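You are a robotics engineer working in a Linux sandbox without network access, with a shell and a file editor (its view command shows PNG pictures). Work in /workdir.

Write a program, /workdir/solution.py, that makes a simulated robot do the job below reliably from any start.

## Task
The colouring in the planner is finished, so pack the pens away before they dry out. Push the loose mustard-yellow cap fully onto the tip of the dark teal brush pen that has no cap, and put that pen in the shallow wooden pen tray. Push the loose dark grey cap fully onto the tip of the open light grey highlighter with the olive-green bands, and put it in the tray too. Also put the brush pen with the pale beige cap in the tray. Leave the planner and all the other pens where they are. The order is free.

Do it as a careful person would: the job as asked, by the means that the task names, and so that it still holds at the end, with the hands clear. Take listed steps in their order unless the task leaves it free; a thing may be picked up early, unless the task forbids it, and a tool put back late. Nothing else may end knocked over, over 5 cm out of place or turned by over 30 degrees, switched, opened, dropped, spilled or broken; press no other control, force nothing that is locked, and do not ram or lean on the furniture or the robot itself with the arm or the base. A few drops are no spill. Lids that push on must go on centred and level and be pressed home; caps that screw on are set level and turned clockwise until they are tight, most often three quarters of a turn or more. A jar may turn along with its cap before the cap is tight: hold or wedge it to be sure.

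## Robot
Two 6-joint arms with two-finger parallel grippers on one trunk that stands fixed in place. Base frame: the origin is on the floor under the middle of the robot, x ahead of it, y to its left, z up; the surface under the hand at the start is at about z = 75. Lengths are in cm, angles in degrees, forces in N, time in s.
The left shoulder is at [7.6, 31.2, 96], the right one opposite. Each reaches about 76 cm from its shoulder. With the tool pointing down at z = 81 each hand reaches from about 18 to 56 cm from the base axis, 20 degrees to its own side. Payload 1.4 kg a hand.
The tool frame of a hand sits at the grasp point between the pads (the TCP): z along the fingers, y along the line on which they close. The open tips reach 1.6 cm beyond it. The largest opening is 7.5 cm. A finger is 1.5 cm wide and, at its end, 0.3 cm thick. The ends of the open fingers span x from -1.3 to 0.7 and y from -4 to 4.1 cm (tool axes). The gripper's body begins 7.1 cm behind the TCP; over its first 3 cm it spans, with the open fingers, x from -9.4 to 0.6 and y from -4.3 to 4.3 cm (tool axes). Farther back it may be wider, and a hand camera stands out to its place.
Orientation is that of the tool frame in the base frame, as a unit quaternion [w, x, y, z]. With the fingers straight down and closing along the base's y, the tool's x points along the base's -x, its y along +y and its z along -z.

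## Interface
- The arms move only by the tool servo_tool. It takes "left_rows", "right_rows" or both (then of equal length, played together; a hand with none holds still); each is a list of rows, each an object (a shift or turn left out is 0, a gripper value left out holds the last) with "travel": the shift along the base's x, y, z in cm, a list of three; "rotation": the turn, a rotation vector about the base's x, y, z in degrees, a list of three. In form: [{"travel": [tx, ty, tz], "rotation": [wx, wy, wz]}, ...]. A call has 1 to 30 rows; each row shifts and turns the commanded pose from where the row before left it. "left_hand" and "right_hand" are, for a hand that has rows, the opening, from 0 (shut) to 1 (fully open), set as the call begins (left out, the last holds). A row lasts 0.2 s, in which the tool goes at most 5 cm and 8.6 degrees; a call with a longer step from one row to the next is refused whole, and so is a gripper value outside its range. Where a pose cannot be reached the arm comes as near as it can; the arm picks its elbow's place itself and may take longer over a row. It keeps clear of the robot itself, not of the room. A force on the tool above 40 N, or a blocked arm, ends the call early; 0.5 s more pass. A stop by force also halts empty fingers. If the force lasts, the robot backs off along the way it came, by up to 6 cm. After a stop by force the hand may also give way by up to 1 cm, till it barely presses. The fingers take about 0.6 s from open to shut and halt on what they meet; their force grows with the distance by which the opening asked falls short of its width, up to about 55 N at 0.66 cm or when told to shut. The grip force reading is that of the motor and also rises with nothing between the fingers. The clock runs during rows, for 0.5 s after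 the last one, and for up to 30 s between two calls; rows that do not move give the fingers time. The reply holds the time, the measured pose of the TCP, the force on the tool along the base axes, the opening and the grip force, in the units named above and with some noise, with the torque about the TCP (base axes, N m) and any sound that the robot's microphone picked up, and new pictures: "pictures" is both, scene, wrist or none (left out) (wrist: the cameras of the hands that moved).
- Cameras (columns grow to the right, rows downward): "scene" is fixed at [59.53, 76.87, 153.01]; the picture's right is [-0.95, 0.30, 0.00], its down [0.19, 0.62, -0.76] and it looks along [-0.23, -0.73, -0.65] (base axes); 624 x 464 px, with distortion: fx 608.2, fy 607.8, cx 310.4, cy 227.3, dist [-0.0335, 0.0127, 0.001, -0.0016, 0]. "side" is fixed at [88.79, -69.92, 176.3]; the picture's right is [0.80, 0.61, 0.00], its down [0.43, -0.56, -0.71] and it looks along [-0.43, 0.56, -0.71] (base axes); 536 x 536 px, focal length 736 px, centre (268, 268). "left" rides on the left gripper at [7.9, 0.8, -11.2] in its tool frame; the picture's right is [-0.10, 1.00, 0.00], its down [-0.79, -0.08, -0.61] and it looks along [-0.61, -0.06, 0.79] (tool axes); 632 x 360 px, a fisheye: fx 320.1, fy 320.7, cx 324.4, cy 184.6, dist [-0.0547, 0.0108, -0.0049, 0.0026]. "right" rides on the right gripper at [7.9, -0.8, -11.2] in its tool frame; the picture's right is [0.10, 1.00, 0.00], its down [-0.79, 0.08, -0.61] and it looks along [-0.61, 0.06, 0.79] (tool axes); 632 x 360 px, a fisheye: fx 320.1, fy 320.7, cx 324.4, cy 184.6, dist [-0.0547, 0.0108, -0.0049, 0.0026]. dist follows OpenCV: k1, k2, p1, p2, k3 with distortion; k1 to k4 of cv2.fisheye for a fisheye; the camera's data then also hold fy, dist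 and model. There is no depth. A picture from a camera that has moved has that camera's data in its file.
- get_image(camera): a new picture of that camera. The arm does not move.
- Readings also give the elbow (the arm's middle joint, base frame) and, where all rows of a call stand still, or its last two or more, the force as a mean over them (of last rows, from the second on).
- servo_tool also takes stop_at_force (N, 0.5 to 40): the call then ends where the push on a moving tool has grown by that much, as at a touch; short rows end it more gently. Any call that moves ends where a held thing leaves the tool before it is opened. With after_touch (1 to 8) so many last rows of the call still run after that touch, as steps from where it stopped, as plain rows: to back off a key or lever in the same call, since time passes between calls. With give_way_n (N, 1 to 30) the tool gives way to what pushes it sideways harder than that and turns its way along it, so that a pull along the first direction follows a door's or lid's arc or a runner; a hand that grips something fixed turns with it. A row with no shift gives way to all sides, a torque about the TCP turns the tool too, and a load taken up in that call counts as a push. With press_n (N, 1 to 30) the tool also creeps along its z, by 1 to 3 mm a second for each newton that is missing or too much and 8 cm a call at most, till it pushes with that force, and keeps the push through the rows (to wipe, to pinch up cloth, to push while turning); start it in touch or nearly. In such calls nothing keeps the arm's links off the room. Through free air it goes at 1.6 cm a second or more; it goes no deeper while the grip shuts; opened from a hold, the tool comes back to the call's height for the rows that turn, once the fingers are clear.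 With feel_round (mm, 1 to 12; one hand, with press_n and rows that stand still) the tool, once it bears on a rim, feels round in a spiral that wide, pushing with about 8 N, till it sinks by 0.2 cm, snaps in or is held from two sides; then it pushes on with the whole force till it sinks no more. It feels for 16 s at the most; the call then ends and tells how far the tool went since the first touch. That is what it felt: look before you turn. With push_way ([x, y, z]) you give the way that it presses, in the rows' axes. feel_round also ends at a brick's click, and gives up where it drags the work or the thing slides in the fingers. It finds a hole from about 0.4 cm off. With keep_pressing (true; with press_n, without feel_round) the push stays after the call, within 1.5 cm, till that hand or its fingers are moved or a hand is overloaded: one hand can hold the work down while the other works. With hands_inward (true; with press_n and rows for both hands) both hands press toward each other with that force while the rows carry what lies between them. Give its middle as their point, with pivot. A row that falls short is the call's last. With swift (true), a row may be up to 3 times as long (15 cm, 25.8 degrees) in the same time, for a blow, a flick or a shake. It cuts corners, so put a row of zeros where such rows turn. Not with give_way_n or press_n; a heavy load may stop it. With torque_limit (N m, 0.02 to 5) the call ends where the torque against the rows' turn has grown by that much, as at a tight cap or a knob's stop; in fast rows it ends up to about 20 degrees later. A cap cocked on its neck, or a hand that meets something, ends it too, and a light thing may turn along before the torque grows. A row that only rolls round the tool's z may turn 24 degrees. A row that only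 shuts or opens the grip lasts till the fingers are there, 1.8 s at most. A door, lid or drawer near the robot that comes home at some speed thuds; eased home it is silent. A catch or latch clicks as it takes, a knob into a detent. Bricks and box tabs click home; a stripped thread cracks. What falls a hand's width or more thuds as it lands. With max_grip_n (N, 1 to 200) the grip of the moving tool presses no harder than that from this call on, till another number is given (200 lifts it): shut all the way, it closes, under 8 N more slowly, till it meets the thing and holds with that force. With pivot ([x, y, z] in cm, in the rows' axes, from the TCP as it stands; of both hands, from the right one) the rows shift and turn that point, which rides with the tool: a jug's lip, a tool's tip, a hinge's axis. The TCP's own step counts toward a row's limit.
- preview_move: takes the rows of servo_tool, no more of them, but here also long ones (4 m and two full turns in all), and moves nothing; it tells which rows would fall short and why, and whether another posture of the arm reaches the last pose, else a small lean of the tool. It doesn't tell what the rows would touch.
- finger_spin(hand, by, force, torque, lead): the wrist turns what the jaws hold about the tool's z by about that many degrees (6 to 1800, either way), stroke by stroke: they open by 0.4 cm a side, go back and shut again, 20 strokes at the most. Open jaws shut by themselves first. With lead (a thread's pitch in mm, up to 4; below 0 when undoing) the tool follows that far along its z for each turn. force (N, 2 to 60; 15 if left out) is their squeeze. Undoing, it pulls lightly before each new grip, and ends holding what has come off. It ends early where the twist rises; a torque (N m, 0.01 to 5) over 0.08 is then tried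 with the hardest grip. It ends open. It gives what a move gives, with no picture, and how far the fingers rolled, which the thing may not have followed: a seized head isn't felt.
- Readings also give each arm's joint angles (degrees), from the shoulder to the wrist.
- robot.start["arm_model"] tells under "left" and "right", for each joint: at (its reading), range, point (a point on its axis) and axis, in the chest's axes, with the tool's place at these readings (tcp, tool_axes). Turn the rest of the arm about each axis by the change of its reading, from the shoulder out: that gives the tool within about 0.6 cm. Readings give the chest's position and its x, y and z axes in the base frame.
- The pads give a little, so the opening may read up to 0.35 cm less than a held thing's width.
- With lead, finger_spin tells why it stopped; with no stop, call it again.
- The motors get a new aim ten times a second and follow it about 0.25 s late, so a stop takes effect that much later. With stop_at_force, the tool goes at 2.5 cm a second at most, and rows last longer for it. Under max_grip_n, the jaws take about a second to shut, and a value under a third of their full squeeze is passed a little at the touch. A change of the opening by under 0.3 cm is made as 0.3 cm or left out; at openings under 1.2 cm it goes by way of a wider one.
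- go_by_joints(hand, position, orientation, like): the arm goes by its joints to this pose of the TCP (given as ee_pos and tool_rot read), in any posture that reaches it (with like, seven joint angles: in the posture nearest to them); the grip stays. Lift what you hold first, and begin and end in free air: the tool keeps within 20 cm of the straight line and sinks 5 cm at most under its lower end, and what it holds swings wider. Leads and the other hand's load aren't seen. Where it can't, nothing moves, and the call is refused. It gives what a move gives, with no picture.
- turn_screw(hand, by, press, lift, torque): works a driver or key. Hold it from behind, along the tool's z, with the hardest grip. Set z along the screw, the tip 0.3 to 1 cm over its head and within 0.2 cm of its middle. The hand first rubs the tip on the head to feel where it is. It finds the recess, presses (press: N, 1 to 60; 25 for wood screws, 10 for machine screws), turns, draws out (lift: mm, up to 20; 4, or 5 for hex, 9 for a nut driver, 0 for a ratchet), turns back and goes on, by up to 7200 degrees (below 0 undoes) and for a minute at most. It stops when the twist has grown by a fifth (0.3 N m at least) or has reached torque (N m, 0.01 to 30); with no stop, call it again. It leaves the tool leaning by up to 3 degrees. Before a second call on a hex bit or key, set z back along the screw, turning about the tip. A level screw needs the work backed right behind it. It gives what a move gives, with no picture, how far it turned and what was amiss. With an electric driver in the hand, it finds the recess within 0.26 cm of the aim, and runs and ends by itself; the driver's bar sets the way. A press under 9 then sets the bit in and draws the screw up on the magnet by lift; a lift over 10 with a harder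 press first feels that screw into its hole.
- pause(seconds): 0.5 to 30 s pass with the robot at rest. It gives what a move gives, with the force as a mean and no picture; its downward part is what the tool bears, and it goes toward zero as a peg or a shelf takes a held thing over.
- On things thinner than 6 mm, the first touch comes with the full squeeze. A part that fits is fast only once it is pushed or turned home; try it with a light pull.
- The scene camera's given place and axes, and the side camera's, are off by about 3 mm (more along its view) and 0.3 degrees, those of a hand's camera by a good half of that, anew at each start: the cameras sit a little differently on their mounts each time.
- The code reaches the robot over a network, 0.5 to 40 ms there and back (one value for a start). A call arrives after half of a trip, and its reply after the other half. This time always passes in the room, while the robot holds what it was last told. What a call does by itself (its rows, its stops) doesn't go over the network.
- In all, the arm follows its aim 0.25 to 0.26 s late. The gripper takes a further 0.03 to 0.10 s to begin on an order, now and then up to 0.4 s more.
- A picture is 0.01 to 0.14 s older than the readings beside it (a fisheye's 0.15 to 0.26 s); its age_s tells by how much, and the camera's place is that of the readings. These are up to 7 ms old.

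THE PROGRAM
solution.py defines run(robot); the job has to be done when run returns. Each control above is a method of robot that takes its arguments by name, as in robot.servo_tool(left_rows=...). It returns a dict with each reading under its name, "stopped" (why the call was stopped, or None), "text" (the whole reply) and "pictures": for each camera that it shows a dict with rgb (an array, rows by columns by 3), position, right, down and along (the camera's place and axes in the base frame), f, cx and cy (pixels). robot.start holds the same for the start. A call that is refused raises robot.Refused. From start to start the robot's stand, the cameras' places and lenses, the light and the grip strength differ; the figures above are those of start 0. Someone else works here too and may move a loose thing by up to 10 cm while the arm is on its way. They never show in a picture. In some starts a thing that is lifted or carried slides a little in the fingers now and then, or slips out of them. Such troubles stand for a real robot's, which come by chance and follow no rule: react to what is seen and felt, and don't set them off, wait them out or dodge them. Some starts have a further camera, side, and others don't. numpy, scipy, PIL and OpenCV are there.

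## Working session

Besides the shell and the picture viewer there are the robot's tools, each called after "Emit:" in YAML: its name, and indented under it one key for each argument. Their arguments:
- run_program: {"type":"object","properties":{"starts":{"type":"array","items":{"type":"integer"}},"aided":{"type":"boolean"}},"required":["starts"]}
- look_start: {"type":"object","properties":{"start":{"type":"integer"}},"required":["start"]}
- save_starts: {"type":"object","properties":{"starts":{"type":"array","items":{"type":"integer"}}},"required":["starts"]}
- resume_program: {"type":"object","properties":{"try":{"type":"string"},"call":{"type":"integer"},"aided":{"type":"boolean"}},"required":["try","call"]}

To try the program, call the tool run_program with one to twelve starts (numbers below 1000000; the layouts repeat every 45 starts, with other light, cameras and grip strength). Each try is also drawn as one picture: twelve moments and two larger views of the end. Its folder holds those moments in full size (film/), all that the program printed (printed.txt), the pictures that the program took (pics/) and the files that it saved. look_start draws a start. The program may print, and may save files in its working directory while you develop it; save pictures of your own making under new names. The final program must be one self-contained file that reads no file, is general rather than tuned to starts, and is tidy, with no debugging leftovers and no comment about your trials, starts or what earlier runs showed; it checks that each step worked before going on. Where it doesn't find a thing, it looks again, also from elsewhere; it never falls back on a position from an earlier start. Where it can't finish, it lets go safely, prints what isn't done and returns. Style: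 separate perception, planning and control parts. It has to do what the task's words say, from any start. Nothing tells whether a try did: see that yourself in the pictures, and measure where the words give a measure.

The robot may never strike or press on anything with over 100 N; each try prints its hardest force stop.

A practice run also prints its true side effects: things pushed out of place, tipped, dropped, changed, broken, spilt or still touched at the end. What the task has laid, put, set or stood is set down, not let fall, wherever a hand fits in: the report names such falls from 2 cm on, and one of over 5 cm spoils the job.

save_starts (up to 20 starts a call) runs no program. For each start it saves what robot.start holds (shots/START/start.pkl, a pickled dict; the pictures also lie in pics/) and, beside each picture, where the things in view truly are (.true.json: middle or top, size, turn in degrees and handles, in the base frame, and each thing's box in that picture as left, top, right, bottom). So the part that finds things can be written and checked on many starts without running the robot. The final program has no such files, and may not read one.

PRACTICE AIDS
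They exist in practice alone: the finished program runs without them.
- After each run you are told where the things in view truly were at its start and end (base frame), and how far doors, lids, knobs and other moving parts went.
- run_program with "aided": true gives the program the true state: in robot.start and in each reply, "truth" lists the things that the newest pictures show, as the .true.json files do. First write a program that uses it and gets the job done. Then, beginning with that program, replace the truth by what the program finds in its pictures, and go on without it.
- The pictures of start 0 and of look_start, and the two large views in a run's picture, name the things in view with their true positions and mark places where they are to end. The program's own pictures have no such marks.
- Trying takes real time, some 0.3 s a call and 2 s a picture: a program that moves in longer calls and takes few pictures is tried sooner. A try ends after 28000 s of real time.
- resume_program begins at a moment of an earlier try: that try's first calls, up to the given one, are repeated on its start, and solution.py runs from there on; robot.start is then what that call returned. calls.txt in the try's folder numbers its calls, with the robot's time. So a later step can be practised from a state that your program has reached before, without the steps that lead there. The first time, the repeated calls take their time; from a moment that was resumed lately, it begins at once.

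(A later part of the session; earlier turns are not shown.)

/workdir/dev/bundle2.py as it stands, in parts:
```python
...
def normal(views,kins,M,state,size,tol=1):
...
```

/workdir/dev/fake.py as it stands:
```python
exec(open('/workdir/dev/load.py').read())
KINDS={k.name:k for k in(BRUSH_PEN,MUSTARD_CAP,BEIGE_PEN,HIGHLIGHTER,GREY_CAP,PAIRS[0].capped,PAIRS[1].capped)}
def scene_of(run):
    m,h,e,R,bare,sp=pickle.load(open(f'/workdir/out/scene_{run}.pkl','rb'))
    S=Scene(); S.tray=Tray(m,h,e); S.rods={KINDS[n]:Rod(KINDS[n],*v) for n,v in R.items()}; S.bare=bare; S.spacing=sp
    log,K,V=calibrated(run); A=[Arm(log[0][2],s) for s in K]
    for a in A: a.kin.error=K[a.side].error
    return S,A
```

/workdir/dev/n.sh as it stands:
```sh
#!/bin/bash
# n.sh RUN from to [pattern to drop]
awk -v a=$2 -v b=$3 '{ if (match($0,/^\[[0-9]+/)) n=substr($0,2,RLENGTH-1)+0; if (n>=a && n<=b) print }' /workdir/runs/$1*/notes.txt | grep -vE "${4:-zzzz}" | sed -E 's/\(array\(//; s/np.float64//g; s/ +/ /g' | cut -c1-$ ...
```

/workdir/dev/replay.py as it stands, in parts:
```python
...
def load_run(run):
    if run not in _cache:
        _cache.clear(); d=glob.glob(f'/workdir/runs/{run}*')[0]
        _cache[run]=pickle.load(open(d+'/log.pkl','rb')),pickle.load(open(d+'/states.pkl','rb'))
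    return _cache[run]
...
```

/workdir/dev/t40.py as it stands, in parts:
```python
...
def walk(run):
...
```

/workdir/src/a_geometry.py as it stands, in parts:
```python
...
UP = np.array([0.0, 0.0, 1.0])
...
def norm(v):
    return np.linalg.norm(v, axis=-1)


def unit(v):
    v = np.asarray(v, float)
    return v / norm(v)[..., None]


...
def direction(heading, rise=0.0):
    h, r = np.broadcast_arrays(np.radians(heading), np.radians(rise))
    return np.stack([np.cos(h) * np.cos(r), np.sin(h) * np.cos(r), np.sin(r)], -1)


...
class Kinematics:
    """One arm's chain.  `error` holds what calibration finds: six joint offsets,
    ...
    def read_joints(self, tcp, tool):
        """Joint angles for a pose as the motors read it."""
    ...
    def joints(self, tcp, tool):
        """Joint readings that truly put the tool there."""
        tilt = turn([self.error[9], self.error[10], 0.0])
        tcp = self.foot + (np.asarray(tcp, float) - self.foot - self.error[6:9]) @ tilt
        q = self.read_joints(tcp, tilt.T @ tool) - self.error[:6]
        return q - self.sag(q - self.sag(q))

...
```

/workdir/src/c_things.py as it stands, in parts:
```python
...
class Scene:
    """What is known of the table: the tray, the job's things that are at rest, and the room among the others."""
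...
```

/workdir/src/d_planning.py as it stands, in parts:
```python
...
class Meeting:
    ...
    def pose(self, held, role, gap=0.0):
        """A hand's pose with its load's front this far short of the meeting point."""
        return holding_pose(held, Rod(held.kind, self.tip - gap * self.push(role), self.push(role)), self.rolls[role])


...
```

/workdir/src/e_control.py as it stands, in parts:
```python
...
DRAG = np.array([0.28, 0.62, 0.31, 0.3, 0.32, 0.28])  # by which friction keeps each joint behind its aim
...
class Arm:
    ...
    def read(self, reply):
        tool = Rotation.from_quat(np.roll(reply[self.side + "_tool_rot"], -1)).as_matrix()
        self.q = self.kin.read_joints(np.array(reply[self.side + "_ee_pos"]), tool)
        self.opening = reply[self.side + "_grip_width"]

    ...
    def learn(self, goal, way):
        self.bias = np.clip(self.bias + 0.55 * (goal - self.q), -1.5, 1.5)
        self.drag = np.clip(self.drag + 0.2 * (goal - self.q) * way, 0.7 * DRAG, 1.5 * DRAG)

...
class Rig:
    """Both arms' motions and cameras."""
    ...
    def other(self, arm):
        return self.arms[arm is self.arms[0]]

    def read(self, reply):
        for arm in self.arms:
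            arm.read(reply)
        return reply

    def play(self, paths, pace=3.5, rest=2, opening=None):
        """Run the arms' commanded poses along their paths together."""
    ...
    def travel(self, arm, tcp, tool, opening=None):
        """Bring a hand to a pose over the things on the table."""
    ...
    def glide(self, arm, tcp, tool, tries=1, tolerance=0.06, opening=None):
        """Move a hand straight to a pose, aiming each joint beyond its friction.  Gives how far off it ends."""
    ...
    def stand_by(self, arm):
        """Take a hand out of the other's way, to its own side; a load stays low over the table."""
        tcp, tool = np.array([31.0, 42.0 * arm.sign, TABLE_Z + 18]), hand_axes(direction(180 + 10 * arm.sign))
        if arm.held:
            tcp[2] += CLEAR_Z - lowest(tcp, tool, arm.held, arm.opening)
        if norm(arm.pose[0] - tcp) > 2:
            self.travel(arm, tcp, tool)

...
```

```bash
cd /workdir; for r in runs/014_start* runs/015_start*; do echo $r; grep -E "MEET|press .*snap" $r/notes.txt | awk '/MEET/{print; p=0; next} p==0{print; p=1}' | cut -c1-130; done; sed -n 1,60p dev/dry.py
```

```text
runs/014_start0
[82 t204] MEET left [37. -9. 82.] 165.0 0.26 [50. 30.]
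[117 t278] MEET left [40. 21. 82.] -135.0 0.26 [20. 70.]
[256 t569] MEET left [ 43.  -21.   79.6] 75.0 -0.26 [-70.   0.]
[286 t629] MEET left [ 40.  -21.   79.6] 75.0 -0.26 [-70. -10.]
runs/014_start1
[82 t205] MEET left [31. 24. 82.] -45.0 0.26 [-40. -50.]
[131 t293] MEET left [31. 21. 82.] -60.0 0.26 [-30. -60.]
runs/014_start2
[78 t202] MEET left [43. 12. 82.] -75.0 0.26 [-20. -70.]
[105 t253] MEET left [43. 15. 82.] -75.0 0.26 [-20. -70.]
[259 t587] MEET right [40. 18. 82.] -75.0 0.0 [70. 10.]
runs/014_start3
[83 t208] MEET left [34. 24. 82.] -60.0 0.26 [-20. -70.]
[107 t244]   press 14.0 gap -3.14 ['snap'] strain 13.5 5.1 dq 0.9 0.5
[212 t472] MEET left [ 40.  -21.   79.6] 75.0 -0.26 [-70.   0.]
runs/015_start0
[71 t168] MEET left [40. 21. 82.] -135.0 0.26 [20. 70.]
[92 t212]   press 16.0 gap -2.96 miss 0.71 skew 1.7 ['snap'] strain 14.0 5.7
[179 t396] MEET left [ 37. -24.  82.] 75.0 -0.26 [-70.   0.]
[182 t410] MEET left [ 37. -24.  82.] 75.0 -0.26 [-70.   0.]
[210 t460] MEET left [ 37. -24.  82.] 75.0 -0.26 [-70.   0.]
runs/015_start1
[74 t173] MEET left [31. 24. 82.] -45.0 0.26 [-40. -50.]
[108 t239] MEET left [31. 24. 82.] -45.0 0.26 [-40. -50.]
[129 t286] MEET left [31. 27. 82.] -60.0 0.26 [-30. -60.]
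[157 t338]   press 16.0 gap -3.32 miss 0.36 skew 2.1 ['snap'] strain 14.8 7.9
[249 t527] MEET left [ 34. -30.  82.] -150.0 -0.26 [50. 40.]
[275 t582] MEET left [ 34. -30.  82.] -150.0 -0.26 [50. 40.]
[300 t635] MEET left [ 46. -30.  82.] -135.0 -0.26 [70. 30.]
runs/015_start2
[74 t172] MEET left [31. 24. 82.] -60.0 0.26 [-30. -60.]
[96 t213]   press 18.0 gap -3.11 miss 0.49 skew 1.4 ['snap'] strain 15.4 6.9
[183 t395] MEET right [40. 18. 82.] -75.0 0.0 [70. 10.]
[203 t433]   press 14.0 gap -4.33 miss 0.45 skew 1.4 ['snap'] strain 10.8 11.7
runs/015_start3
[72 t172] MEET left [34. 24. 82.] -60.0 0.26 [-20. -70.]
[94 t214]   press 16.0 gap -3.20 miss 0.40 skew 1.6 ['snap'] strain 14.6 6.2
[184 t404] MEET left [ 37. -30.  82.] -135.0 -0.26 [60. 30.]
[213 t476] MEET left [ 37. -30.  82.] -120.0 -0.26 [70. 20.]
[241 t540] MEET left [ 34. -24.  82.] -135.0 -0.26 [50. 40.]
runs/015_start8
[76 t179] MEET left [37. 30. 82.] -90.0 0.26 [-20. -70.]
[100 t227] MEET left [37. 27. 82.] -75.0 0.26 [-20. -70.]
[123 t271]   press 16.0 gap -3.42 miss 0.49 skew 2.0 ['snap'] strain 14.4 5.5
[210 t455] MEET left [40. 30. 82.] -60.0 0.0 [-20. -60.]
[246 t523] MEET left [40. 30. 82.] -60.0 0.0 [-20. -60.]
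[277 t582]   press 14.0 gap -5.16 miss 0.48 skew 3.4 ['snap'] strain 11.4 12.2
runs/015_start9
[73 t172] MEET left [31. 30. 82.] -45.0 0.26 [-30. -60.]
[104 t233] MEET left [31. 30. 82.] -45.0 0.26 [-30. -60.]
[136 t293]   press 18.0 gap -3.40 miss 0.76 skew 2.3 ['snap'] strain 16.7 7.2
[224 t475] MEET right [37. 21. 82.] -75.0 0.0 [60. 10.]
[226 t483] MEET right [37. 21. 82.] -75.0 0.0 [60. 10.]
[229 t493] MEET right [37.  21.  79.6] -75.0 0.0 [60. 10.]
[256 t541]   press 16.0 gap -5.03 miss 0.47 skew 3.7 ['snap'] strain 12.9 12.1
# dry run: ideal arms, stubbed vision.  dry.py layout [seed with disturbances]
exec(open('/workdir/dev/fake.py').read())
from types import SimpleNamespace as NS
RUNS=('010_start0','010_start5','010_start6','010_start7')
class World:
    Refused=RuntimeError
    def __init__(s,layout,seed):
        run=RUNS[layout]; fn=f'/workdir/out/start_{run}.pkl'
        if not os.path.exists(fn): pickle.dump({k:v for k,v in pickle.load(open(f'/workdir/runs/{run}/log.pkl','rb'))[0][2].items() if k!='pictures'},open(fn,'wb'))
        s.start=pickle.load(open(fn,'rb')); m,h,e,R,s.bare,sp=pickle.load(open(f'/workdir/out/scene_{run}.pkl','rb'))
        s.tray=Tray(m,h,e); s.rods={KINDS[n]:Rod(KINDS[n],*v) for n,v in R.items()}; s.arms={k:Arm(s.start,k) for k in('left','right')}
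        s.calls=0; s.rng=np.random.default_rng(seed); s.seed=seed; s.worst={}; s.moves=1 if seed else 0; s.slips=2 if seed else 0
        s.cmd={k:a.kin.chain(a.q)[:2] for k,a in s.arms.items()}
    def note(s,k,v):
        if v<s.worst.get(k,(99,))[0]: s.worst[k]=(round(float(v),2),s.calls)
    def servo_tool(s,**k):
        s.calls+=1; o=dict(stopped=None,text='')
        for side,a in s.arms.items():
            if side+'_hand' in k:
                want=k[side+'_hand']*7.5
                if a.held and want>1.3:
                    r=a.load; z=75+0.5*(s.tray.inside(r.middle)>0)
                    if r.kind.name in('grey cap','mustard cap') and s.snapped: pass
                    else: s.rods[r.kind]=Rod(r.kind,np.r_[r.front[:2],z],DOWN) if r.standing else Rod(r.kind,np.r_[r.front[:2],z+r.kind.radius],unit(r.way*[1,1,0]))
                    a.held=None; s.snapped=False
                if want==0 and not a.held:
                    for kind,r in list(s.rods.items()):
                        if r.distance(a.pose[0]+a.pose[1][:,2])<0.3: a.held=s.rods.pop(kind).in_hand(*a.pose); a.held=JOB.lasthold.held if JOB.lasthold.held.kind is kind else a.held
                a.opening=max(want,2*a.held.kind.radius if a.held else 0)
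            tcp,tool=s.cmd[side]
            for r in k.get(side+'_rows',[]):
                assert norm(np.array(r.get('travel',[0,0,0.])))<5 and norm(np.array(r.get('rotation',[0,0,0.])))<8.6
                if r:
                    tcp=tcp+np.array(r['travel']); tool=turn(r['rotation'])@tool; a.q=a.kin.read_joints(tcp,tool)
                    b=a.kin.body(a.q); o2=s.arms['left' if side=='right' else 'right']
                    s.note('plat',(norm(np.maximum(np.maximum(PLATFORM[0]-b,b-PLATFORM[1]),0))-BODY_RADII).min())
                    s.note('arms',gap_between(b[3:],BODY_RADII[3:],o2.kin.body(o2.q)[3:],BODY_RADII[3:])); s.note('margin',a.kin.margin(a.q)); s.note('low',lowest(*a.pose,a.held,a.opening)-75)
            s.cmd[side]=tcp,tool
            if a.held and s.slips and len(k.get(side+'_rows',[]))>8 and s.rng.random()<0.06:
                r=a.load; way=unit(r.way*[1,1,0]); r=Rod(r.kind,np.r_[r.front[:2],75+r.kind.radius],way)
                if JOB.scene.room(r.spine(),r.kind).min()>1:
                    print('   SLIP',r.kind.name,r.middle); s.rods[r.kind]=r; a.held=None; a.opening=0; s.slips-=1; o['stopped']='left the tool'
            o[side+'_ee_pos']=tcp; o[side+'_tool_rot']=np.roll(Rotation.from_matrix(tool).as_quat(),1); o[side+'_grip_width']=a.opening
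        return o
    snapped=False
DRAG=np.zeros(6)
def look(s,*arms): W.calls+=1; s.check_grips(); return [NS(tcp=a.pose[0],tool=a.pose[1],arm=a,hide_balls=lambda *x:0) for a in arms]
Rig.look=look
calibrate=lambda v:1000
def TableMap(views): return NS(views=views,find_tray=lambda:Tray(W.tray.middle,W.tray.heading,W.tray.edge),find=lambda k,t:(W.rods.get(k),1.0*(k in W.rods)),shows=lambda r:True,seen=np.ones_like(W.bare),bare=W.bare)
def recognise(rod,views):
    t=W.rods.get(rod.kind)
    return (t,1.0) if t is not None and norm(t.middle-rod.middle)<1.2 else (rod,0.0)
Scene.settled=lambda s,r,v:r
fit_held=lambda h,v:Fit(h.carried(v.tcp,v.tool),1,np.array([2.]),2)
fit_facing=lambda h,v,o,c:Fit(h.carried(v.tcp,v.tool),1,np.array([2.,2]),0)
find_rim=lambda v,g,*a:(Tray(g.middle,g.heading),1); is_bare=lambda v,p:True
def press(s,rest,f):
    W.calls+=1
    if f>=14 and not W.snapped:
```

```bash
cd /workdir; W=190 dev/n.sh 015_start1 74 157 glide | head -120
```

```text
[74 t173] load open highlighter mid [30.35 16.11 79.82] hd 139.7 rise -0.2 sup 1.00 [1.8] 4 back 4.30>4.45 T [30.3, 16. , 79.8]), -130.0, 90)
[74 t173] width 0.96
[74 t173] MEET left [31. 24. 82.] -45.0 0.26 [-40. -50.]
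[78 t191] load open highlighter mid [26.51 28.21 80.33] hd -45.6 rise 14.9 sup 1.00 [1.8] 3 back 4.45>4.35 T [26.4, 27.8, 80.4]), 33.0, 75)
[78 t191] face open highlighter mid [26.43 28.07 80.18] hd -45.2 rise 14.9 sup 1.00 [1.8 1.6] moved [ 0. -0.01 0.2 ] [ 1. -0. -0.] T [26.4, 27.8, 80.4]), 33.0, 75)
[78 t191] load grey cap mid [34.03 20.85 83.55] hd 134.6 rise -15.4 sup 1.00 [1.6] 2 back 2.97>2.98 T [34. , 20.6, 83.8]), 28.0, 74)
[78 t191] face grey cap mid [34.03 20.85 83.55] hd 134.6 rise -15.4 sup 1.00 [1.6 0. ] moved [-0. -0. 0.] [0.64 0. 0.77] T [34. , 20.6, 83.8]), 28.0, 74)
[78 t191] SIGHT False gap 2.99 miss 0.63 skew 0.6
[82 t198] load open highlighter mid [26.6 28.34 80.22] hd -45.0 rise 15.0 sup 1.00 [1.8] 2 back 4.34>4.25 T [26.6, 28. , 80.4]), 33.0, 75)
[82 t198] face open highlighter mid [26.62 28.35 80.2 ] hd -45.3 rise 15.2 sup 1.00 [1.8 1.6] moved [0. 0. 0.] [ 1. 0. -0.] T [26.6, 28. , 80.4]), 33.0, 75)
[82 t198] load grey cap mid [33.07 21.69 82.64] hd 134.8 rise -15.0 sup 1.00 [1.6] 2 back 2.98>2.95 T [32.9, 21.5, 82.9]), 28.0, 75)
[82 t198] face grey cap mid [33.06 21.68 82.65] hd 135.0 rise -14.7 sup 1.00 [1.6 1. ] moved [ 0.02 -0. -0.02] [0.65 0. 0.76] T [32.9, 21.5, 82.9]), 28.0, 75)
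[82 t198] SIGHT True gap 1.59 miss 0.13 skew 0.6
[86 t204] load open highlighter mid [26.64 28.33 80.2 ] hd -45.2 rise 15.2 sup 1.00 [1.8] 2 back 4.25>4.28 T [26.6, 28. , 80.4]), 33.0, 75)
[86 t204] face open highlighter mid [26.67 28.38 80.25] hd -45.5 rise 15.1 sup 1.00 [1.8 1.8] moved [-0. 0. -0.05] [1. 0. 0.] T [26.6, 28. , 80.4]), 33.0, 75)
[86 t204] load grey cap mid [32.4 22.34 82.17] hd 134.6 rise -15.3 sup 1.00 [1.6] 2 back 2.96>2.97 T [32.2, 22.2, 82.4]), 27.0, 74)
[86 t204] face grey cap mid [32.42 22.35 82.16] hd 135.1 rise -15.0 sup 1.00 [1.6 1.8] moved [-0.01 0. 0.01] [0.65 0. 0.76] T [32.2, 22.2, 82.4]), 27.0, 74)
[86 t204] SIGHT True gap 0.54 miss 0.35 skew 0.5
[90 t210] load open highlighter mid [26.67 28.37 80.26] hd -45.5 rise 15.1 sup 1.00 [1.8] 2 back 4.28>4.28 T [26.6, 28. , 80.4]), 33.0, 75)
[90 t210] face open highlighter mid [26.66 28.36 80.23] hd -45.2 rise 15.4 sup 1.00 [1.8 1.8] moved [ 0. -0. -0.01] [ 1. 0. -0.01] T [26.6, 28. , 80.4]), 33.0, 75)
[90 t210] load grey cap mid [32.6 22.36 82.44] hd 134.5 rise -15.2 sup 1.00 [1.6] 2 back 2.97>2.95 T [32.4, 22.2, 82.7]), 27.0, 74)
[90 t210] face grey cap mid [32.58 22.35 82.46] hd 134.0 rise -15.7 sup 1.00 [1.6 1.8] moved [ 0.01 -0. -0.01] [0.65 0. 0.76] T [32.4, 22.2, 82.7]), 27.0, 74)
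[90 t210] SIGHT True gap 0.72 miss 0.11 skew 0.8
[94 t216] face open highlighter mid [26.55 28.35 80.14] hd -45.8 rise 15.1 sup 1.00 [1.4 1.4] moved [0. 0.02 0.09] [ 1. 0.01 -0. ] T [26.5, 28.1, 80.4]), 33.0, 75)
[94 t216] face grey cap mid [31.87 23.62 82.57] hd 134.7 rise -15.7 sup 1.00 [1.6 1.8] moved [-0.03 -0.01 0.03] [ 0.65 -0.01 0.76] T [31.8, 23.4, 82.8]), 28.0, 74)
[94 t216] SIGHT True gap -0.51 miss 0.68 skew 0.8
[98 t222] face open highlighter mid [26.41 28.33 80.1 ] hd -45.5 rise 15.3 sup 1.00 [1.4 1.4] moved [-0. 0.03 0.01] [ 1. 0.01 -0.01] T [26.4, 28.1, 80.3]), 33.0, 75)
[98 t222] face grey cap mid [31.72 23.6 82.5 ] hd 134.0 rise -15.2 sup 1.00 [1.6 1.8] moved [-0.02 0.02 0.02] [ 0.64 -0.01 0.77] T [31.7, 23.3, 82.8]), 27.0, 75)
[98 t222] SIGHT True gap -0.52 miss 0.67 skew 0.6
[102 t228] face open highlighter mid [26.35 28.34 80.03] hd -45.6 rise 15.1 sup 1.00 [1.4 1.4] moved [ 0. -0.01 0.04] [ 1. 0.01 -0.01] T [26.3, 28.1, 80.3]), 33.0, 76)
[102 t228] face grey cap mid [31.62 23.65 82.4 ] hd 134.4 rise -15.0 sup 1.00 [1.6 1.8] moved [-0.04 0. 0.04] [ 0.64 -0.01 0.76] T [31.6, 23.3, 82.7]), 28.0, 75)
[102 t228] SIGHT True gap -0.59 miss 0.68 skew 0.1
[106 t234] face open highlighter mid [26.24 28.35 80.01] hd -45.9 rise 14.8 sup 1.00 [1.4 1.4] moved [ 0. -0.04 0.02] [ 1. 0.01 -0.01] T [26.2, 28.1, 80.3]), 33.0, 76)
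[106 t234] face grey cap mid [31.55 23.59 82.35] hd 134.5 rise -14.6 sup 1.00 [1.6 1.8] moved [ 0.01 -0. -0.01] [ 0.65 -0.02 0.76] T [31.5, 23.3, 82.7]), 28.0, 76)
[106 t234] SIGHT True gap -0.52 miss 0.67 skew 0.4
[106 t234] TROUBLE the grey cap does not line up with its pen
[108 t239] survey Tray(middle=array([32.77, -4.8 ]), heading=(-0.46779616242957184), edge=(-2.2000000000000353)) 
 beige-capped pen mid [57.85 10.85 75.5 ] hd -24.2 rise -0.0 
 open brush pen mid [49.12 16.05 75.5 ] hd -0.5 rise -0.0 
 mustard cap mid [37.63 23.17 75.61] hd -0.3 rise 0.0
[108 t239] MEET left [31. 24. 82.] -45.0 0.26 [-40. -50.]
[112 t256] load open highlighter mid [26.67 28.26 80.4 ] hd -45.2 rise 14.9 sup 1.00 [1.8] 3 back 4.28>4.37 T [26.5, 28. , 80.4]), 34.0, 76)
[112 t256] face open highlighter mid [26.62 28.18 80.32] hd -45.4 rise 14.1 sup 1.00 [1.8 1.6] moved [ 0. -0.02 0.19] [ 1. -0. 0.01] T [26.5, 28. , 80.4]), 34.0, 76)
[112 t256] load grey cap mid [34.02 21.08 83.11] hd 134.7 rise -15.4 sup 1.00 [1.6] 2 back 2.95>2.99 T [34. , 20.8, 83.4]), 28.0, 75)
[112 t256] face grey cap mid [34.02 21.08 83.11] hd 134.6 rise -15.3 sup 1.00 [1.6 0. ] moved [-0. -0. 0.] [0.64 0. 0.77] T [34. , 20.8, 83.4]), 28.0, 75)
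[112 t256] SIGHT False gap 2.63 miss 0.33 skew 1.1
[117 t264] load open highlighter mid [26.77 28.35 80.41] hd -45.0 rise 15.0 sup 1.00 [1.8] 4 back 4.38>4.31 T [26.7, 28.1, 80.5]), 33.0, 75)
[117 t264] face open highlighter mid [26.79 28.38 80.41] hd -45.2 rise 15.3 sup 1.00 [1.8 1.6] moved [ 0. 0. -0.04] [1. 0. 0.01] T [26.7, 28.1, 80.5]), 33.0, 75)
[117 t264] load grey cap mid [33.21 21.76 82.58] hd 135.3 rise -14.8 sup 1.00 [1.6] 1 back 2.99>2.94 T [33. , 21.6, 82.8]), 29.0, 75)
[117 t264] face grey cap mid [33.16 21.73 82.62] hd 135.6 rise -14.7 sup 1.00 [1.6 1. ] moved [ 0.06 -0. -0.05] [0.65 0. 0.76] T [33. , 21.6, 82.8]), 29.0, 75)
[117 t264] SIGHT True gap 1.47 miss 0.35 skew 0.9
[121 t271] load open highlighter mid [26.8 28.36 80.42] hd -45.1 rise 15.3 sup 1.00 [1.8] 3 back 4.31>4.35 T [26.7, 28.1, 80.5]), 33.0, 75)
[121 t271] face open highlighter mid [26.78 28.33 80.4 ] hd -45.0 rise 15.0 sup 1.00 [1.8 1.8] moved [-0. -0.01 0.05] [ 1. -0. 0.01] T [26.7, 28.1, 80.5]), 33.0, 75)
[121 t271] load grey cap mid [32.66 22.44 82.68] hd 134.9 rise -15.3 sup 1.00 [1.6] 2 back 2.94>2.95 T [32.6, 22.3, 82.8]), 28.0, 74)
[121 t271] face grey cap mid [32.71 22.48 82.63] hd 135.2 rise -15.1 sup 1.00 [1.6 1.8] moved [-0.06 0. 0.05] [0.65 0. 0.76] T [32.6, 22.3, 82.8]), 28.0, 74)
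[121 t271] SIGHT True gap 0.63 miss 0.06 skew 0.2
[125 t277] face open highlighter mid [26.74 28.34 80.35] hd -44.9 rise 15.3 sup 1.00 [1.4 1.4] moved [ 0. -0. -0.01] [ 1. -0. 0.] T [26.7, 28.1, 80.5]), 33.0, 75)
[125 t277] face grey cap mid [31.83 23.43 82.39] hd 134.9 rise -15.3 sup 1.00 [1.6 1.8] moved [-0.02 0.02 0.02] [0.65 0. 0.76] T [31.8, 23.1, 82.6]), 28.0, 74)
[125 t277] SIGHT True gap -0.65 miss 0.16 skew 0.2
[127 t281] TROUBLE the grey cap does not go over the tip
[129 t286] survey Tray(middle=array([32.77, -4.8 ]), heading=(-0.46779616242957184), edge=(-2.2000000000000353)) 
 beige-capped pen mid [57.85 10.85 75.5 ] hd -24.2 rise -0.0 
 open brush pen mid [49.12 16.05 75.5 ] hd -0.5 rise -0.0 
 mustard cap mid [37.63 23.17 75.61] hd -0.3 rise 0.0
[129 t286] MEET left [31. 27. 82.] -60.0 0.26 [-30. -60.]
[134 t303] load open highlighter mid [27.97 31.99 80.68] hd -59.3 rise 15.2 sup 1.00 [1.8] 3 back 4.34>4.37 T [27.8, 31.7, 80.7]), 23.0, 75)
[134 t303] face open highlighter mid [27.94 31.94 80.6 ] hd -60.0 rise 13.6 sup 1.00 [1.8 1.6] moved [ 0. -0.02 0.26] [ 1. -0. 0.03] T [27.8, 31.7, 80.7]), 23.0, 75)
[134 t303] load grey cap mid [33.17 23.09 83.21] hd 119.7 rise -15.4 sup 1.00 [1.6] 2 back 2.95>2.97 T [33.1, 22.8, 83.5]), 18.0, 75)
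[134 t303] face grey cap mid [33.17 23.09 83.21] hd 119.7 rise -15.4 sup 1.00 [1.6 0. ] moved [-0. -0. 0.] [ 0.64 -0. 0.77] T [33.1, 22.8, 83.5]), 18.0, 75)
[134 t303] SIGHT False gap 2.61 miss 0.13 skew 1.8
[137 t308] load open highlighter mid [28. 32.2 80.45] hd -60.0 rise 14.8 sup 1.00 [1.8] 3 back 4.37>4.33 T [27.9, 31.8, 80.5]), 22.0, 74)
[137 t308] face open highlighter mid [27.97 32.15 80.33] hd -59.3 rise 16.4 sup 1.00 [1.8 1.8] moved [ 0. 0. -0.03] [ 1. 0. -0.] T [27.9, 31.8, 80.5]), 22.0, 74)
[137 t308] load grey cap mid [32.35 24.2 82.64] hd 120.1 rise -14.8 sup 1.00 [1.6] 2 back 2.97>2.97 T [32.1, 24. , 82.9]), 19.0, 75)
[137 t308] face grey cap mid [32.3 24.18 82.67] hd 121.4 rise -14.1 sup 1.00 [1.6 1.2] moved [ 0.06 -0. -0.05] [0.66 0. 0.75] T [32.1, 24. , 82.9]), 19.0, 75)
[137 t308] SIGHT True gap 1.35 miss 0.43 skew 2.4
[141 t314] load open highlighter mid [27.97 32.18 80.33] hd -59.3 rise 16.5 sup 1.00 [1.8] 3 back 4.33>4.29 T [27.9, 31.8, 80.5]), 22.0, 74)
[141 t314] face open highlighter mid [27.98 32.21 80.39] hd -59.6 rise 15.8 sup 1.00 [1.8 1.8] moved [-0. 0. -0.01] [1. 0. 0.01] T [27.9, 31.8, 80.5]), 22.0, 74)
[141 t314] load grey cap mid [32.19 25.05 82.75] hd 120.7 rise -16.4 sup 1.00 [1.6] 2 back 2.98>2.93 T [31.9, 24.9, 82.9]), 17.0, 73)
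[141 t314] face grey cap mid [32.17 25.05 82.76] hd 120.3 rise -16.8 sup 1.00 [1.6 1.8] moved [ 0.01 -0. -0.01] [ 0.65 -0. 0.76] T [31.9, 24.9, 82.9]), 17.0, 73)
[141 t314] SIGHT True gap 0.63 miss 0.02 skew 1.0
[145 t320] face open highlighter mid [27.9 32.56 80.22] hd -60.2 rise 14.9 sup 1.00 [1.8 1.8] moved [-0. -0.01 0.02] [1. 0. 0.01] T [27.8, 32.3, 80.3]), 22.0, 75)
[145 t320] face grey cap mid [31.94 26.16 82.38] hd 119.6 rise -15.9 sup 1.00 [1.6 1.8] moved [-0.12 0.01 0.1 ] [ 0.65 -0. 0.76] T [31.9, 25.8, 82.6]), 17.0, 74)
[145 t320] SIGHT True gap -0.13 miss 0.34 skew 1.0
[149 t326] face open highlighter mid [27.93 32.5 80.29] hd -59.8 rise 15.4 sup 1.00 [1. 1.] moved [ 0. -0. -0.04] [1. 0. 0.01] T [27.8, 32.2, 80.4]), 22.0, 75)
[149 t326] face grey cap mid [31.16 26.58 82.16] hd 119.4 rise -14.9 sup 1.00 [1.6 1.8] moved [ 0.03 -0.01 -0.02] [ 0.64 -0. 0.77] T [31.1, 26.3, 82.4]), 18.0, 75)
[149 t326] SIGHT True gap -1.00 miss 0.17 skew 0.8
[151 t330] threaded gap -2.30 miss 0.06 skew 0.1
[152 t331] press 3.0 gap -2.48 miss 0.11 skew 0.3 [] strain 2.8 1.5
[153 t333] press 7.0 gap -2.68 miss 0.19 skew 0.8 [] strain 6.5 3.7
[154 t334] press 10.0 gap -2.91 miss 0.28 skew 1.1 [] strain 9.2 5.2
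[155 t335] press 12.0 gap -3.00 miss 0.31 skew 1.6 [] strain 11.1 6.0
[156 t337] press 14.0 gap -3.13 miss 0.37 skew 1.6 [] strain 13.0 7.2
[157 t338] MSG None snap ['heard: snap']
[157 t338] press 16.0 gap -3.32 miss 0.36 skew 2.1 ['snap'] strain 14.8 7.9
```

```bash
cd /workdir; W=190 dev/n.sh 015_start1 82 128 "face|load"; python - <<'E'
exec(open('/workdir/dev/replay.py').read())
src=open('/workdir/dev/t40.py').read().split("if __name__")[0]; exec(src)
for n,k,o,out in walk('015_start1'):
    if 82<=n<=98:
        kin=Kinematics(load_run('015_start1')[0][0][2],'right'); 
        tool = Rotation.from_quat(np.roll(o["right_tool_rot"], -1)).as_matrix()
        print(n,len(k.get('right_rows',[])),'q',kin.read_joints(np.array(o['right_ee_pos']),tool).round(2),'aim-q',out['right'][2].round(2),'F',out['right'][3], out['left'][3])
    if n>98: break
E
```

```text
[82 t198] SIGHT True gap 1.59 miss 0.13 skew 0.6
[85 t203] glide right [-0.06 -0.14 -0.31]
[86 t204] SIGHT True gap 0.54 miss 0.35 skew 0.5
[89 t209] glide right [ 0.11 -0.08 -0.02]
[90 t210] SIGHT True gap 0.72 miss 0.11 skew 0.8
[93 t216] glide right [0.16 0.24 0.39]
[94 t216] SIGHT True gap -0.51 miss 0.68 skew 0.8
[97 t222] glide right [0.2 0.27 0.46]
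[98 t222] SIGHT True gap -0.52 miss 0.67 skew 0.6
[101 t228] glide right [0.24 0.31 0.41]
[102 t228] SIGHT True gap -0.59 miss 0.68 skew 0.1
[105 t233] glide right [0.22 0.29 0.4 ]
[106 t234] SIGHT True gap -0.52 miss 0.67 skew 0.4
[106 t234] TROUBLE the grey cap does not line up with its pen
[107 t237] glide right [-0.63 -0.67 -1.44]
[108 t239] glide left [-0.06 -0.06 0.01]
[108 t239] survey Tray(middle=array([32.77, -4.8 ]), heading=(-0.46779616242957184), edge=(-2.2000000000000353)) 
 beige-capped pen mid [57.85 10.85 75.5 ] hd -24.2 rise -0.0 
 open brush pen mid [49.12 16.05 75.5 ] hd -0.5 rise -0.0 
 mustard cap mid [37.63 23.17 75.61] hd -0.3 rise 0.0
[108 t239] MEET left [31. 24. 82.] -45.0 0.26 [-40. -50.]
[112 t256] SIGHT False gap 2.63 miss 0.33 skew 1.1
[113 t258] glide left [0.06 0.11 0.01]
[116 t264] glide right [-0.09 -0.15 -0.29]
[117 t264] SIGHT True gap 1.47 miss 0.35 skew 0.9
[120 t270] glide right [ 0.1 -0.05 -0.02]
[121 t271] SIGHT True gap 0.63 miss 0.06 skew 0.2
[124 t276] glide right [0.05 0.07 0.13]
[125 t277] SIGHT True gap -0.65 miss 0.16 skew 0.2
[126 t279] glide right [ 0.31 -0.15 0.15]
[127 t281] glide right [ 0.68 -0.4 0.12]
[127 t281] TROUBLE the grey cap does not go over the tip
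[128 t283] glide right [-0.15 0.02 -0.14]
82 1 q [48.66 52.35 85.65 -5.26 52.37 76.61] aim-q [-0.03  0.14  0.08  0.22 -0.01  0.24] F [-1.6 -1.2  1.1] [-0.5  0.  -1.3]
83 7 q [49.84 52.84 85.56 -6.01 53.7  77.67] aim-q [-0.02 -0.11  0.04  0.24  0.    0.03] F [-2.1 -2.1  0.6] [-0.3 -1.1  0.1]
84 6 q [50.   52.78 85.68 -6.18 54.08 77.55] aim-q [-0.15 -0.18 -0.14  0.42 -0.35  0.06] F [ 0.4  1.1 -0.8] [ 0.7 -0.2 -0.9]
85 6 q [49.88 52.79 85.66 -5.9  53.78 77.6 ] aim-q [-0.08 -0.28 -0.24  0.25 -0.24 -0.02] F [-1.3 -0.3 -0.1] [ 0.6  0.3 -0.2]
86 1 q [49.91 52.73 85.72 -5.96 53.9  77.59] aim-q [-0.11 -0.22 -0.31  0.31 -0.36 -0.01] F [ 0.8  0.2 -0.3] [ 0.2  0.4 -1.1]
87 6 q [50.04 52.16 86.74 -6.59 54.24 78.01] aim-q [-0.13 -0.19 -0.66  0.21 -0.1  -0.07] F [-1.5 -1.4 -0.1] [-0.8 -0.4 -0.4]
88 6 q [49.97 52.19 86.29 -7.27 54.24 78.01] aim-q [-0.09 -0.22 -0.48  0.85 -0.04 -0.13] F [ 0.8  2.2 -1.4] [-0.2 -0.7 -0.6]
89 6 q [49.89 52.16 86.19 -6.52 54.39 77.72] aim-q [ 0.02 -0.2  -0.42  0.43 -0.13  0.11] F [ 1.3  1.5 -1.6] [-0.6 -0.4  0.1]
90 1 q [49.89 52.17 86.22 -6.56 54.4  77.73] aim-q [ 0.01 -0.22 -0.44  0.48 -0.13  0.1 ] F [ 0.3  1.3 -0.5] [0.3 0.  0.5]
91 7 q [51.23 52.74 84.5  -6.47 54.89 78.6 ] aim-q [ 0.09  0.34  0.01  0.23 -0.3   0.05] F [-6.6 -7.   2.2] [ 0.2 -0.4  0.6]
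92 6 q [51.29 53.1  84.84 -7.64 54.71 78.95] aim-q [ 0.1   0.28 -0.09  1.25 -0.22 -0.28] F [-0.1 -0.4 -0.4] [ 0.3  0.7 -0.5]
93 6 q [51.38 53.15 84.86 -7.71 54.68 78.79] aim-q [ 0.04  0.33 -0.06  1.81 -0.18 -0.3 ] F [-2.8 -3.4  1.5] [ 0.1  0.3 -0.8]
94 1 q [51.36 53.06 84.98 -7.79 54.81 78.86] aim-q [ 0.06  0.42 -0.18  1.89 -0.32 -0.36] F [-1.  -0.4  2. ] [ 0.   0.9 -0.6]
95 6 q [51.45 52.77 86.5  -9.75 54.99 80.74] aim-q [ 0.08  0.38  0.04  2.54 -0.24 -0.45] F [ 0.1 -2.2  1.8] [-0.8  0.5 -0.4]
96 6 q [ 51.39  52.74  86.68 -10.05  54.89  80.8 ] aim-q [ 0.16  0.47 -0.06  2.98 -0.16 -0.63] F [-0.6 -1.6  1.3] [-0.7  0.7 -1.4]
97 6 q [51.5  52.75 86.37 -9.38 54.92 80.6 ] aim-q [ 0.11  0.54  0.22  2.31 -0.16 -0.58] F [1.6 2.1 0.7] [ 0.5  0.3 -0.4]
98 1 q [51.47 52.77 86.35 -9.37 54.9  80.58] aim-q [ 0.13  0.52  0.24  2.3  -0.14 -0.56] F [1.5 1.9 1.3] [ 0.1 -0.1 -0.8]
```

```bash
cd /workdir; cat dev/build.sh; cat > dev/exp_glide.py <<'E'

# ---------------- experiment
import pickle
np.set_printoptions(suppress=True, linewidth=200, precision=2)
def run(robot):
    scene=Scene(); rig=Rig(robot,scene); rng=np.random.default_rng(1); LOG=[]
    L,R=rig.arms
    cases=[(R,[49.9,52.2,86.2,-6.5,54.4,77.7],direction(135,-15)),(R,[22,34,100,53,96,-44],direction(-105,15)),(L,[-22,34,100,43,86,44],direction(105,0))]
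    for ci,(arm,q,push) in enumerate(cases):
        rig.stand_by(rig.other(arm))
        tcp,tool=arm.kin.pose(np.array(q,float)); tcp=tcp+2*UP
        side=unit(np.cross(push,UP)); up=np.cross(side,push)
        def lat(e): return np.array([e@side,e@up,e@push])
        def J(p): return arm.kin.joints(p,tool)
        def slow(p,step=0.25,release=True):
            s=arm.pose[0]; share=np.linspace(0,1,int(norm(p-s)/step)+3)[:,None]
            path=arm.q+share*(J(p)-arm.q); way=np.sign(path[-1]-arm.q)*(np.abs(path[-1]-arm.q)>0.04)
            aims=path+way*arm.drag+arm.bias; end=path[-1]+arm.bias
            full=np.vstack([(arm.aim+aims[0])/2,aims,aims[-1],aims[-1]]+([(aims[-1]+end)/2,end] if release else []))
            rig.play({arm:full},rest=0); arm.learn(path[-1],way); return arm.pose[0]-p
        for strat in ('old','slow','keep','runup'):
            arm.bias,arm.drag=np.zeros(6),DRAG
            rig.travel(arm,tcp-3*push+3*UP,tool); res=[]
            for rep in range(4):
                c=tcp+rng.normal(0,0.25,3); P=lambda g:c-g*push
                if strat=='old':
                    rig.glide(arm,P(1.6),tool); e=[lat(rig.glide(arm,P(0.6),tool)) for _ in range(3)]; f=lat(rig.glide(arm,P(-0.2),tool))
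                elif strat in('slow','keep'):
                    slow(P(1.6),0.5); e=[lat(slow(P(0.6),release=strat=='slow')) for _ in range(3)]; f=lat(slow(P(-0.2),release=strat=='slow'))
                else:
                    way=np.sign(J(P(0))-J(P(1.5))); e=[]
                    def runup(g):
                        goal=J(P(0.6)); start=goal-way*np.maximum(np.abs(goal-J(P(1.8))),0.7)
                        share=np.linspace(0,1,6)[:,None]
                        fw=start+share*(goal-start)
                        if g<0.6: fw=np.vstack([fw,J(P(np.linspace(0.6,g,5)[1:,None]))])
                        back=start-way*arm.drag+arm.bias
                        rig.play({arm:np.vstack([(arm.aim+back)/2,back,back,start+arm.bias,fw+way*arm.drag+arm.bias])},rest=1)
                        arm.bias=arm.bias+0.9*(fw[-1]-arm.q); return arm.pose[0]-P(g)
                    e=[lat(runup(0.6)) for _ in range(3)]; f=lat(runup(-0.2))
                res.append([np.hypot(*x[:2]) for x in e]+[np.hypot(*f[:2]),f[2]])
            print(ci,strat,*[np.array(r) for r in res])
E
dev/build.sh dev/exp_glide.py; cp src/* /tmp/ 2>/dev/null; mkdir -p old/src_015; cp src/*.py old/src_015/
```

```text
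#!/bin/bash
cd /workdir; cat src/[a-f]_*.py "$@" > solution.py; python3 -m pyflakes solution.py 2>/dev/null | head; python3 -c "import ast;ast.parse(open('solution.py').read())"; wc -l solution.py
1890 solution.py
```

Emit:
run_program:
  starts: [0,1]
  aided: true

```text
start 0: the program ran to its end; ended at 582 s after 242 calls; force stops 0; side effects: none; picture: runs/016_start0/film.png
truly, at the start (base frame, cm): ochre brush pen middle [54.0, 21.0, 75.5], turned -90.0 degrees; pen tray top [38.0, 0.0, 75.5], turned -90.0 degrees; olive highlighter middle [38.8, -23.0, 75.5], turned -90.0 degrees; sand brush pen middle [62.4, 16.0, 75.5], turned -114.0 degrees; brick brush pen middle [37.5, -1.7, 76.0], turned -90.0 degrees; mist brush pen middle [37.7, 0.3, 76.0], turned -90.0 degrees; cocoa brush pen middle [37.6, 2.4, 76.0], turned -90.0 degrees; pen tray middle [38.0, 0.0, 75.8], turned -90.0 degrees; sky brush pen middle [37.5, 4.4, 76.0], turned -90.0 degrees; plum brush pen middle [37.7, 6.5, 76.0], turned -90.0 degrees; coral brush pen middle [37.6, 8.5, 76.0], turned -90.0 degrees; brick pen cap middle [45.0, -1.7, 76.1], turned -90.0 degrees; mist pen cap middle [45.2, 0.3, 76.1], turned -90.0 degrees; moss brush pen middle [37.5, 10.6, 76.0], turned -90.0 degrees; cocoa pen cap middle [45.1, 2.4, 76.1], turned -90.0 degrees; swatch card middle [56.0, 45.0, 75.0], its own corners [[51.6, 49.7, 75.0], [53.1, 39.3, 75.0], [60.4, 40.3, 75.0], [58.9, 50.7, 75.0]], 100% lying open
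truly, at the end (base frame, cm): ochre brush pen middle [54.0, 21.0, 75.5], turned -90.0 degrees; pen tray top [38.0, 0.0, 75.5], turned -90.0 degrees; olive highlighter middle [38.8, -23.0, 75.5], turned -90.0 degrees; sand brush pen middle [62.4, 16.0, 75.5], turned -114.0 degrees; ochre pen cap middle [42.6, 28.0, 75.6], turned -90.0 degrees; swatch card middle [56.0, 45.0, 75.0], its own corners [[51.6, 49.7, 75.0], [53.1, 39.3, 75.0], [60.4, 40.3, 75.0], [58.9, 50.7, 75.0]], 100% lying open; olive highlighter cap middle [45.0, -30.9, 76.8], turned -90.0 degrees; eraser middle [53.0, -52.0, 75.6], turned -70.0 degrees; ink pad lid middle [69.9, 45.0, 76.4], turned to -0.0 degrees (shut 0.0, open 175.0); sepia ink pad middle [70.0, 45.0, 75.6], turned -90.0 degrees; moss pen cap middle [45.0, 10.6, 76.1], turned -90.0 degrees; moss brush pen middle [37.5, 10.6, 76.0], turned -90.0 degrees; coral pen cap middle [45.1, 8.5, 76.1], turned -90.0 degrees; coral brush pen middle [37.6, 8.5, 76.0], turned -90.0 degrees; shopping card middle [64.0, 63.0, 75.0], its own corners [[60.8, 68.5, 75.0], [59.9, 58.1, 75.0], [67.2, 57.4, 75.0], [68.2, 67.9, 75.0]], 100% lying open; plum pen cap middle [45.2, 6.5, 76.1], turned -90.0 degrees
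truly, parts that move: ink pad lid turns from 0 (shut) to 175 (open) degrees: -0 at the start, -0 to -0 on the way, -0 at the end
0 old [0.02 0.09 0.14 0.05 0.17] [ 0.06  0.14  0.06  0.3  -0.18] [ 0.16  0.09  0.23  0.12 -0.09] [0.07 0.2  0.03 0.19 0.03]
0 slow [ 0.32  0.2   0.13  0.25 -0.03] [0.06 0.35 0.07 0.08 0.01] [ 0.1   0.06  0.23  0.14 -0.05] [0.12 0.02 0.1  0.12 0.05]
0 keep [0.22 0.09 0.13 0.11 0.04] [0.12 0.1  0.13 0.11 0.12] [ 0.15  0.14  0.1   0.36 -0.02] [ 0.07  0.22  0.05  0.12 -0.04]
0 runup [0.06 0.12 0.1  0.11 0.09] [0.26 0.08 0.24 0.09 0.03] [0.47 0.56 0.11 0.1  0.04] [ 0.12  0.06  0.05  0.03 -0.01]
1 old [0.2  0.1  0.06 0.1  0.03] [ 0.12  0.18  0.18  0.16 -0.08] [ 0.12  0.11  0.09  0.02 -0.07] [0.03 0.03 0.05 0.03 0.02]
1 slow [0.33 0.02 0.02 0.21 0.06] [0.15 0.09 0.05 0.17 0.02] [ 0.01  0.02  0.06  0.26 -0.06] [ 0.16  0.2   0.05  0.01 -0.02]
1 keep [ 0.26  0.22  0.19  0.11 -0.  ] [0.06 0.03 0.12 0.17 0.03] [ 0.13  0.15  0.3   0.16 -0.06] [0.08 0.04 0.18 0.06 0.1 ]
1 runup [0.51 0.06 0.03 0.13 0.06] [0.07 0.02 0.11 0.06 0.08] [0.07 0.15 0.03 0.03 0.08] [0.01 0.07 0.11 0.16 0.04]
2 old [ 0.15  0.22  0.07  0.08 -0.03] [ 0.09  0.15  0.11  0.01 -0.05] [0.14 0.22 0.08 0.05 0.  ] [0.08 0.12 0.17 0.03 0.07]
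2 slow [ 0.02  0.05  0.01  0.1  -0.02] [ 0.08  0.03  0.13  0.15 -0.07] [ 0.05  0.14  0.09  0.03 -0.01] [ 0.17  0.04  0.08  0.17 -0.11]
2 keep [0.11 0.07 0.07 0.14 0.01] [ 0.05  0.13  0.1   0.08 -0.03] [0.05 0.06 0.08 0.04 0.02] [ 0.03  0.18  0.14  0.13 -0.12]
2 runup [0.19 0.08 0.09 0.05 0.05] [ 0.01  0.1   0.02  0.03 -0.07] [ 0.08  0.06  0.04  0.02 -0.03] [0.17 0.17 0.06 0.01 0.02]

start 1: the program ran to its end; ended at 575 s after 242 calls; force stops 0; side effects: none; picture: runs/016_start1/film.png
truly, at the start (base frame, cm): ochre brush pen middle [49.0, 16.0, 75.5], turned -90.0 degrees; pen tray top [33.0, -5.0, 75.5], turned -90.0 degrees; olive highlighter middle [33.8, -28.0, 75.5], turned -90.0 degrees; sand brush pen middle [57.4, 11.0, 75.5], turned -114.0 degrees; olive highlighter cap middle [40.0, -35.9, 76.8], turned -90.0 degrees; brick brush pen middle [32.4, -6.7, 76.0], turned -90.0 degrees; brick pen cap middle [40.0, -6.7, 76.1], turned -90.0 degrees; mist brush pen middle [32.6, -4.7, 76.0], turned -90.0 degrees; pen tray middle [33.0, -5.0, 75.8], turned -90.0 degrees; mist pen cap middle [40.2, -4.7, 76.1], turned -90.0 degrees; cocoa brush pen middle [32.5, -2.6, 76.0], turned -90.0 degrees; cocoa pen cap middle [40.1, -2.6, 76.1], turned -90.0 degrees; bookmark ribbon middle [51.9, -13.9, 75.1], its own corners [[55.2, -13.4, 75.6], [55.0, -12.6, 75.6], [48.6, -14.4, 75.0], [48.9, -15.2, 75.0]], 100% lying open; sky brush pen middle [32.5, -0.6, 76.0], turned -90.0 degrees; sky pen cap middle [40.0, -0.6, 76.1], turned -90.0 degrees; plum brush pen middle [32.7, 1.5, 76.0], turned -90.0 degrees
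truly, at the end (base frame, cm): ochre brush pen middle [49.0, 16.0, 75.5], turned -90.0 degrees; pen tray top [33.0, -5.0, 75.5], turned -90.0 degrees; olive highlighter middle [33.8, -28.0, 75.5], turned -90.0 degrees; sand brush pen middle [57.4, 11.0, 75.5], turned -114.0 degrees; swatch card middle [51.0, 40.0, 75.0], its own corners [[46.6, 44.7, 75.0], [48.1, 34.3, 75.0], [55.4, 35.3, 75.0], [53.9, 45.7, 75.0]], 100% lying open; olive highlighter cap middle [40.0, -35.9, 76.8], turned -90.0 degrees; ochre pen cap middle [37.6, 23.0, 75.6], turned -90.0 degrees; ink pad lid middle [64.9, 40.0, 76.4], turned to -0.0 degrees (shut 0.0, open 175.0); sepia ink pad middle [65.0, 40.0, 75.6], turned -90.0 degrees; shopping card middle [59.0, 58.0, 75.0], its own corners [[55.8, 63.5, 75.0], [54.9, 53.1, 75.0], [62.2, 52.4, 75.0], [63.2, 62.9, 75.0]], 100% lying open; eraser middle [48.0, -57.0, 75.6], turned -70.0 degrees; 'done' stamp middle [72.9, 34.2, 76.7], turned -57.0 degrees; 'to do' stamp middle [73.8, 45.2, 76.7], turned -78.0 degrees; rose brush pen middle [61.7, -36.7, 75.5], turned 154.0 degrees; 'goals' stamp middle [76.2, 40.4, 76.7], turned -111.0 degrees; moss pen cap middle [40.0, 5.6, 76.1], turned -90.0 degrees
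truly, parts that move: ink pad lid turns from 0 (shut) to 175 (open) degrees: -0 at the start, -0 to -0 on the way, -0 at the end
0 old [ 0.32  0.06  0.07  0.06 -0.01] [ 0.17  0.18  0.24  0.18 -0.  ] [0.08 0.08 0.14 0.2  0.05] [ 0.08  0.14  0.27  0.33 -0.19]
0 slow [0.25 0.13 0.03 0.12 0.04] [ 0.11  0.1   0.22  0.13 -0.15] [ 0.04  0.06  0.09  0.13 -0.02] [ 0.2   0.18  0.11  0.21 -0.  ]
0 keep [ 0.16  0.18  0.3   0.22 -0.01] [0.49 0.08 0.12 0.15 0.1 ] [0.25 0.05 0.03 0.21 0.01] [0.07 0.09 0.13 0.33 0.08]
0 runup [0.08 0.4  0.18 0.09 0.02] [0.02 0.08 0.19 0.25 0.06] [ 0.26  0.27  0.05  0.19 -0.18] [0.16 0.03 0.43 0.11 0.06]
1 old [0.33 0.14 0.08 0.2  0.  ] [0.07 0.12 0.09 0.15 0.07] [ 0.11  0.03  0.01  0.1  -0.08] [ 0.13  0.04  0.07  0.13 -0.06]
1 slow [0.19 0.07 0.17 0.19 0.03] [ 0.11  0.09  0.02  0.11 -0.01] [0.06 0.06 0.05 0.11 0.11] [0.13 0.07 0.07 0.07 0.01]
1 keep [ 0.08  0.12  0.09  0.24 -0.05] [ 0.11  0.11  0.07  0.11 -0.03] [ 0.12  0.17  0.23  0.11 -0.02] [0.02 0.1  0.13 0.14 0.06]
1 runup [0.38 0.03 0.09 0.08 0.  ] [0.05 0.18 0.09 0.07 0.  ] [ 0.16  0.06  0.02  0.02 -0.13] [ 0.12  0.18  0.13  0.23 -0.1 ]
2 old [ 0.12  0.12  0.16  0.09 -0.01] [0.16 0.22 0.15 0.15 0.02] [ 0.26  0.26  0.31  0.05 -0.04] [ 0.14  0.1   0.05  0.05 -0.05]
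2 slow [0.24 0.15 0.11 0.04 0.07] [0.09 0.07 0.24 0.07 0.06] [ 0.21  0.07  0.08  0.07 -0.06] [ 0.08  0.26  0.22  0.17 -0.11]
2 keep [0.2  0.25 0.23 0.16 0.19] [0.18 0.15 0.14 0.09 0.06] [0.22 0.24 0.14 0.05 0.13] [0.13 0.14 0.13 0.26 0.1 ]
2 runup [0.11 0.08 0.1  0.1  0.05] [ 0.06  0.14  0.1   0.07 -0.04] [ 0.15  0.    0.11  0.06 -0.  ] [0.05 0.02 0.04 0.1  0.08]
```

```bash
cd /workdir; cat > dev/exp_glide2.py <<'E'

# ---------------- experiment
np.set_printoptions(suppress=True, linewidth=200, precision=2)
def run(robot):
    scene=Scene(); rig=Rig(robot,scene); L,R=rig.arms
    arm=R; rig.stand_by(L)
    tcp,tool=arm.kin.pose(np.array([49.9,52.2,86.2,-6.5,54.4,77.7])); rig.travel(arm,tcp+5*UP,tool)
    q0=arm.aim.copy(); way=np.array([1,1,-1,1,1,1.])
    rig.play({arm:[q0-2*way]}); rig.play({arm:q0+np.linspace(-2,0,8)[:,None]*way})
    print('steps: lag')
    for i in range(1,13):
        rig.play({arm:[q0+0.08*i*way]},rest=1); print(i,(arm.aim-arm.q)*way)
    for n,dist in ((2,1.5),(6,1.5),(18,1.5)):
        out=[]
        for rep in range(5):
            rig.play({arm:np.vstack([[q0-(dist+1)*way]*3,q0+np.linspace(-dist,0,n)[:,None]*way])},rest=2); out.append((arm.aim-arm.q)*way)
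        print('rows',n,'mean',np.mean(out,0),'std',np.std(out,0))
    for j in range(6):
        out=[]
        for rep in range(4):
            w=way*(np.arange(6)==j)
            rig.play({arm:np.vstack([[q0-2.5*w]*3,q0+np.linspace(-1.5,0,6)[:,None]*w])},rest=2); out.append((arm.aim-arm.q)*way)
        print('single',j,np.array(out)[:,j],'others std',np.std(out,0))
    a=arm.q
    for i in range(3): rig.read(robot.pause(seconds=3)); print('creep',arm.q-a)
E
dev/build.sh dev/exp_glide2.py
```

```text
1873 solution.py
```

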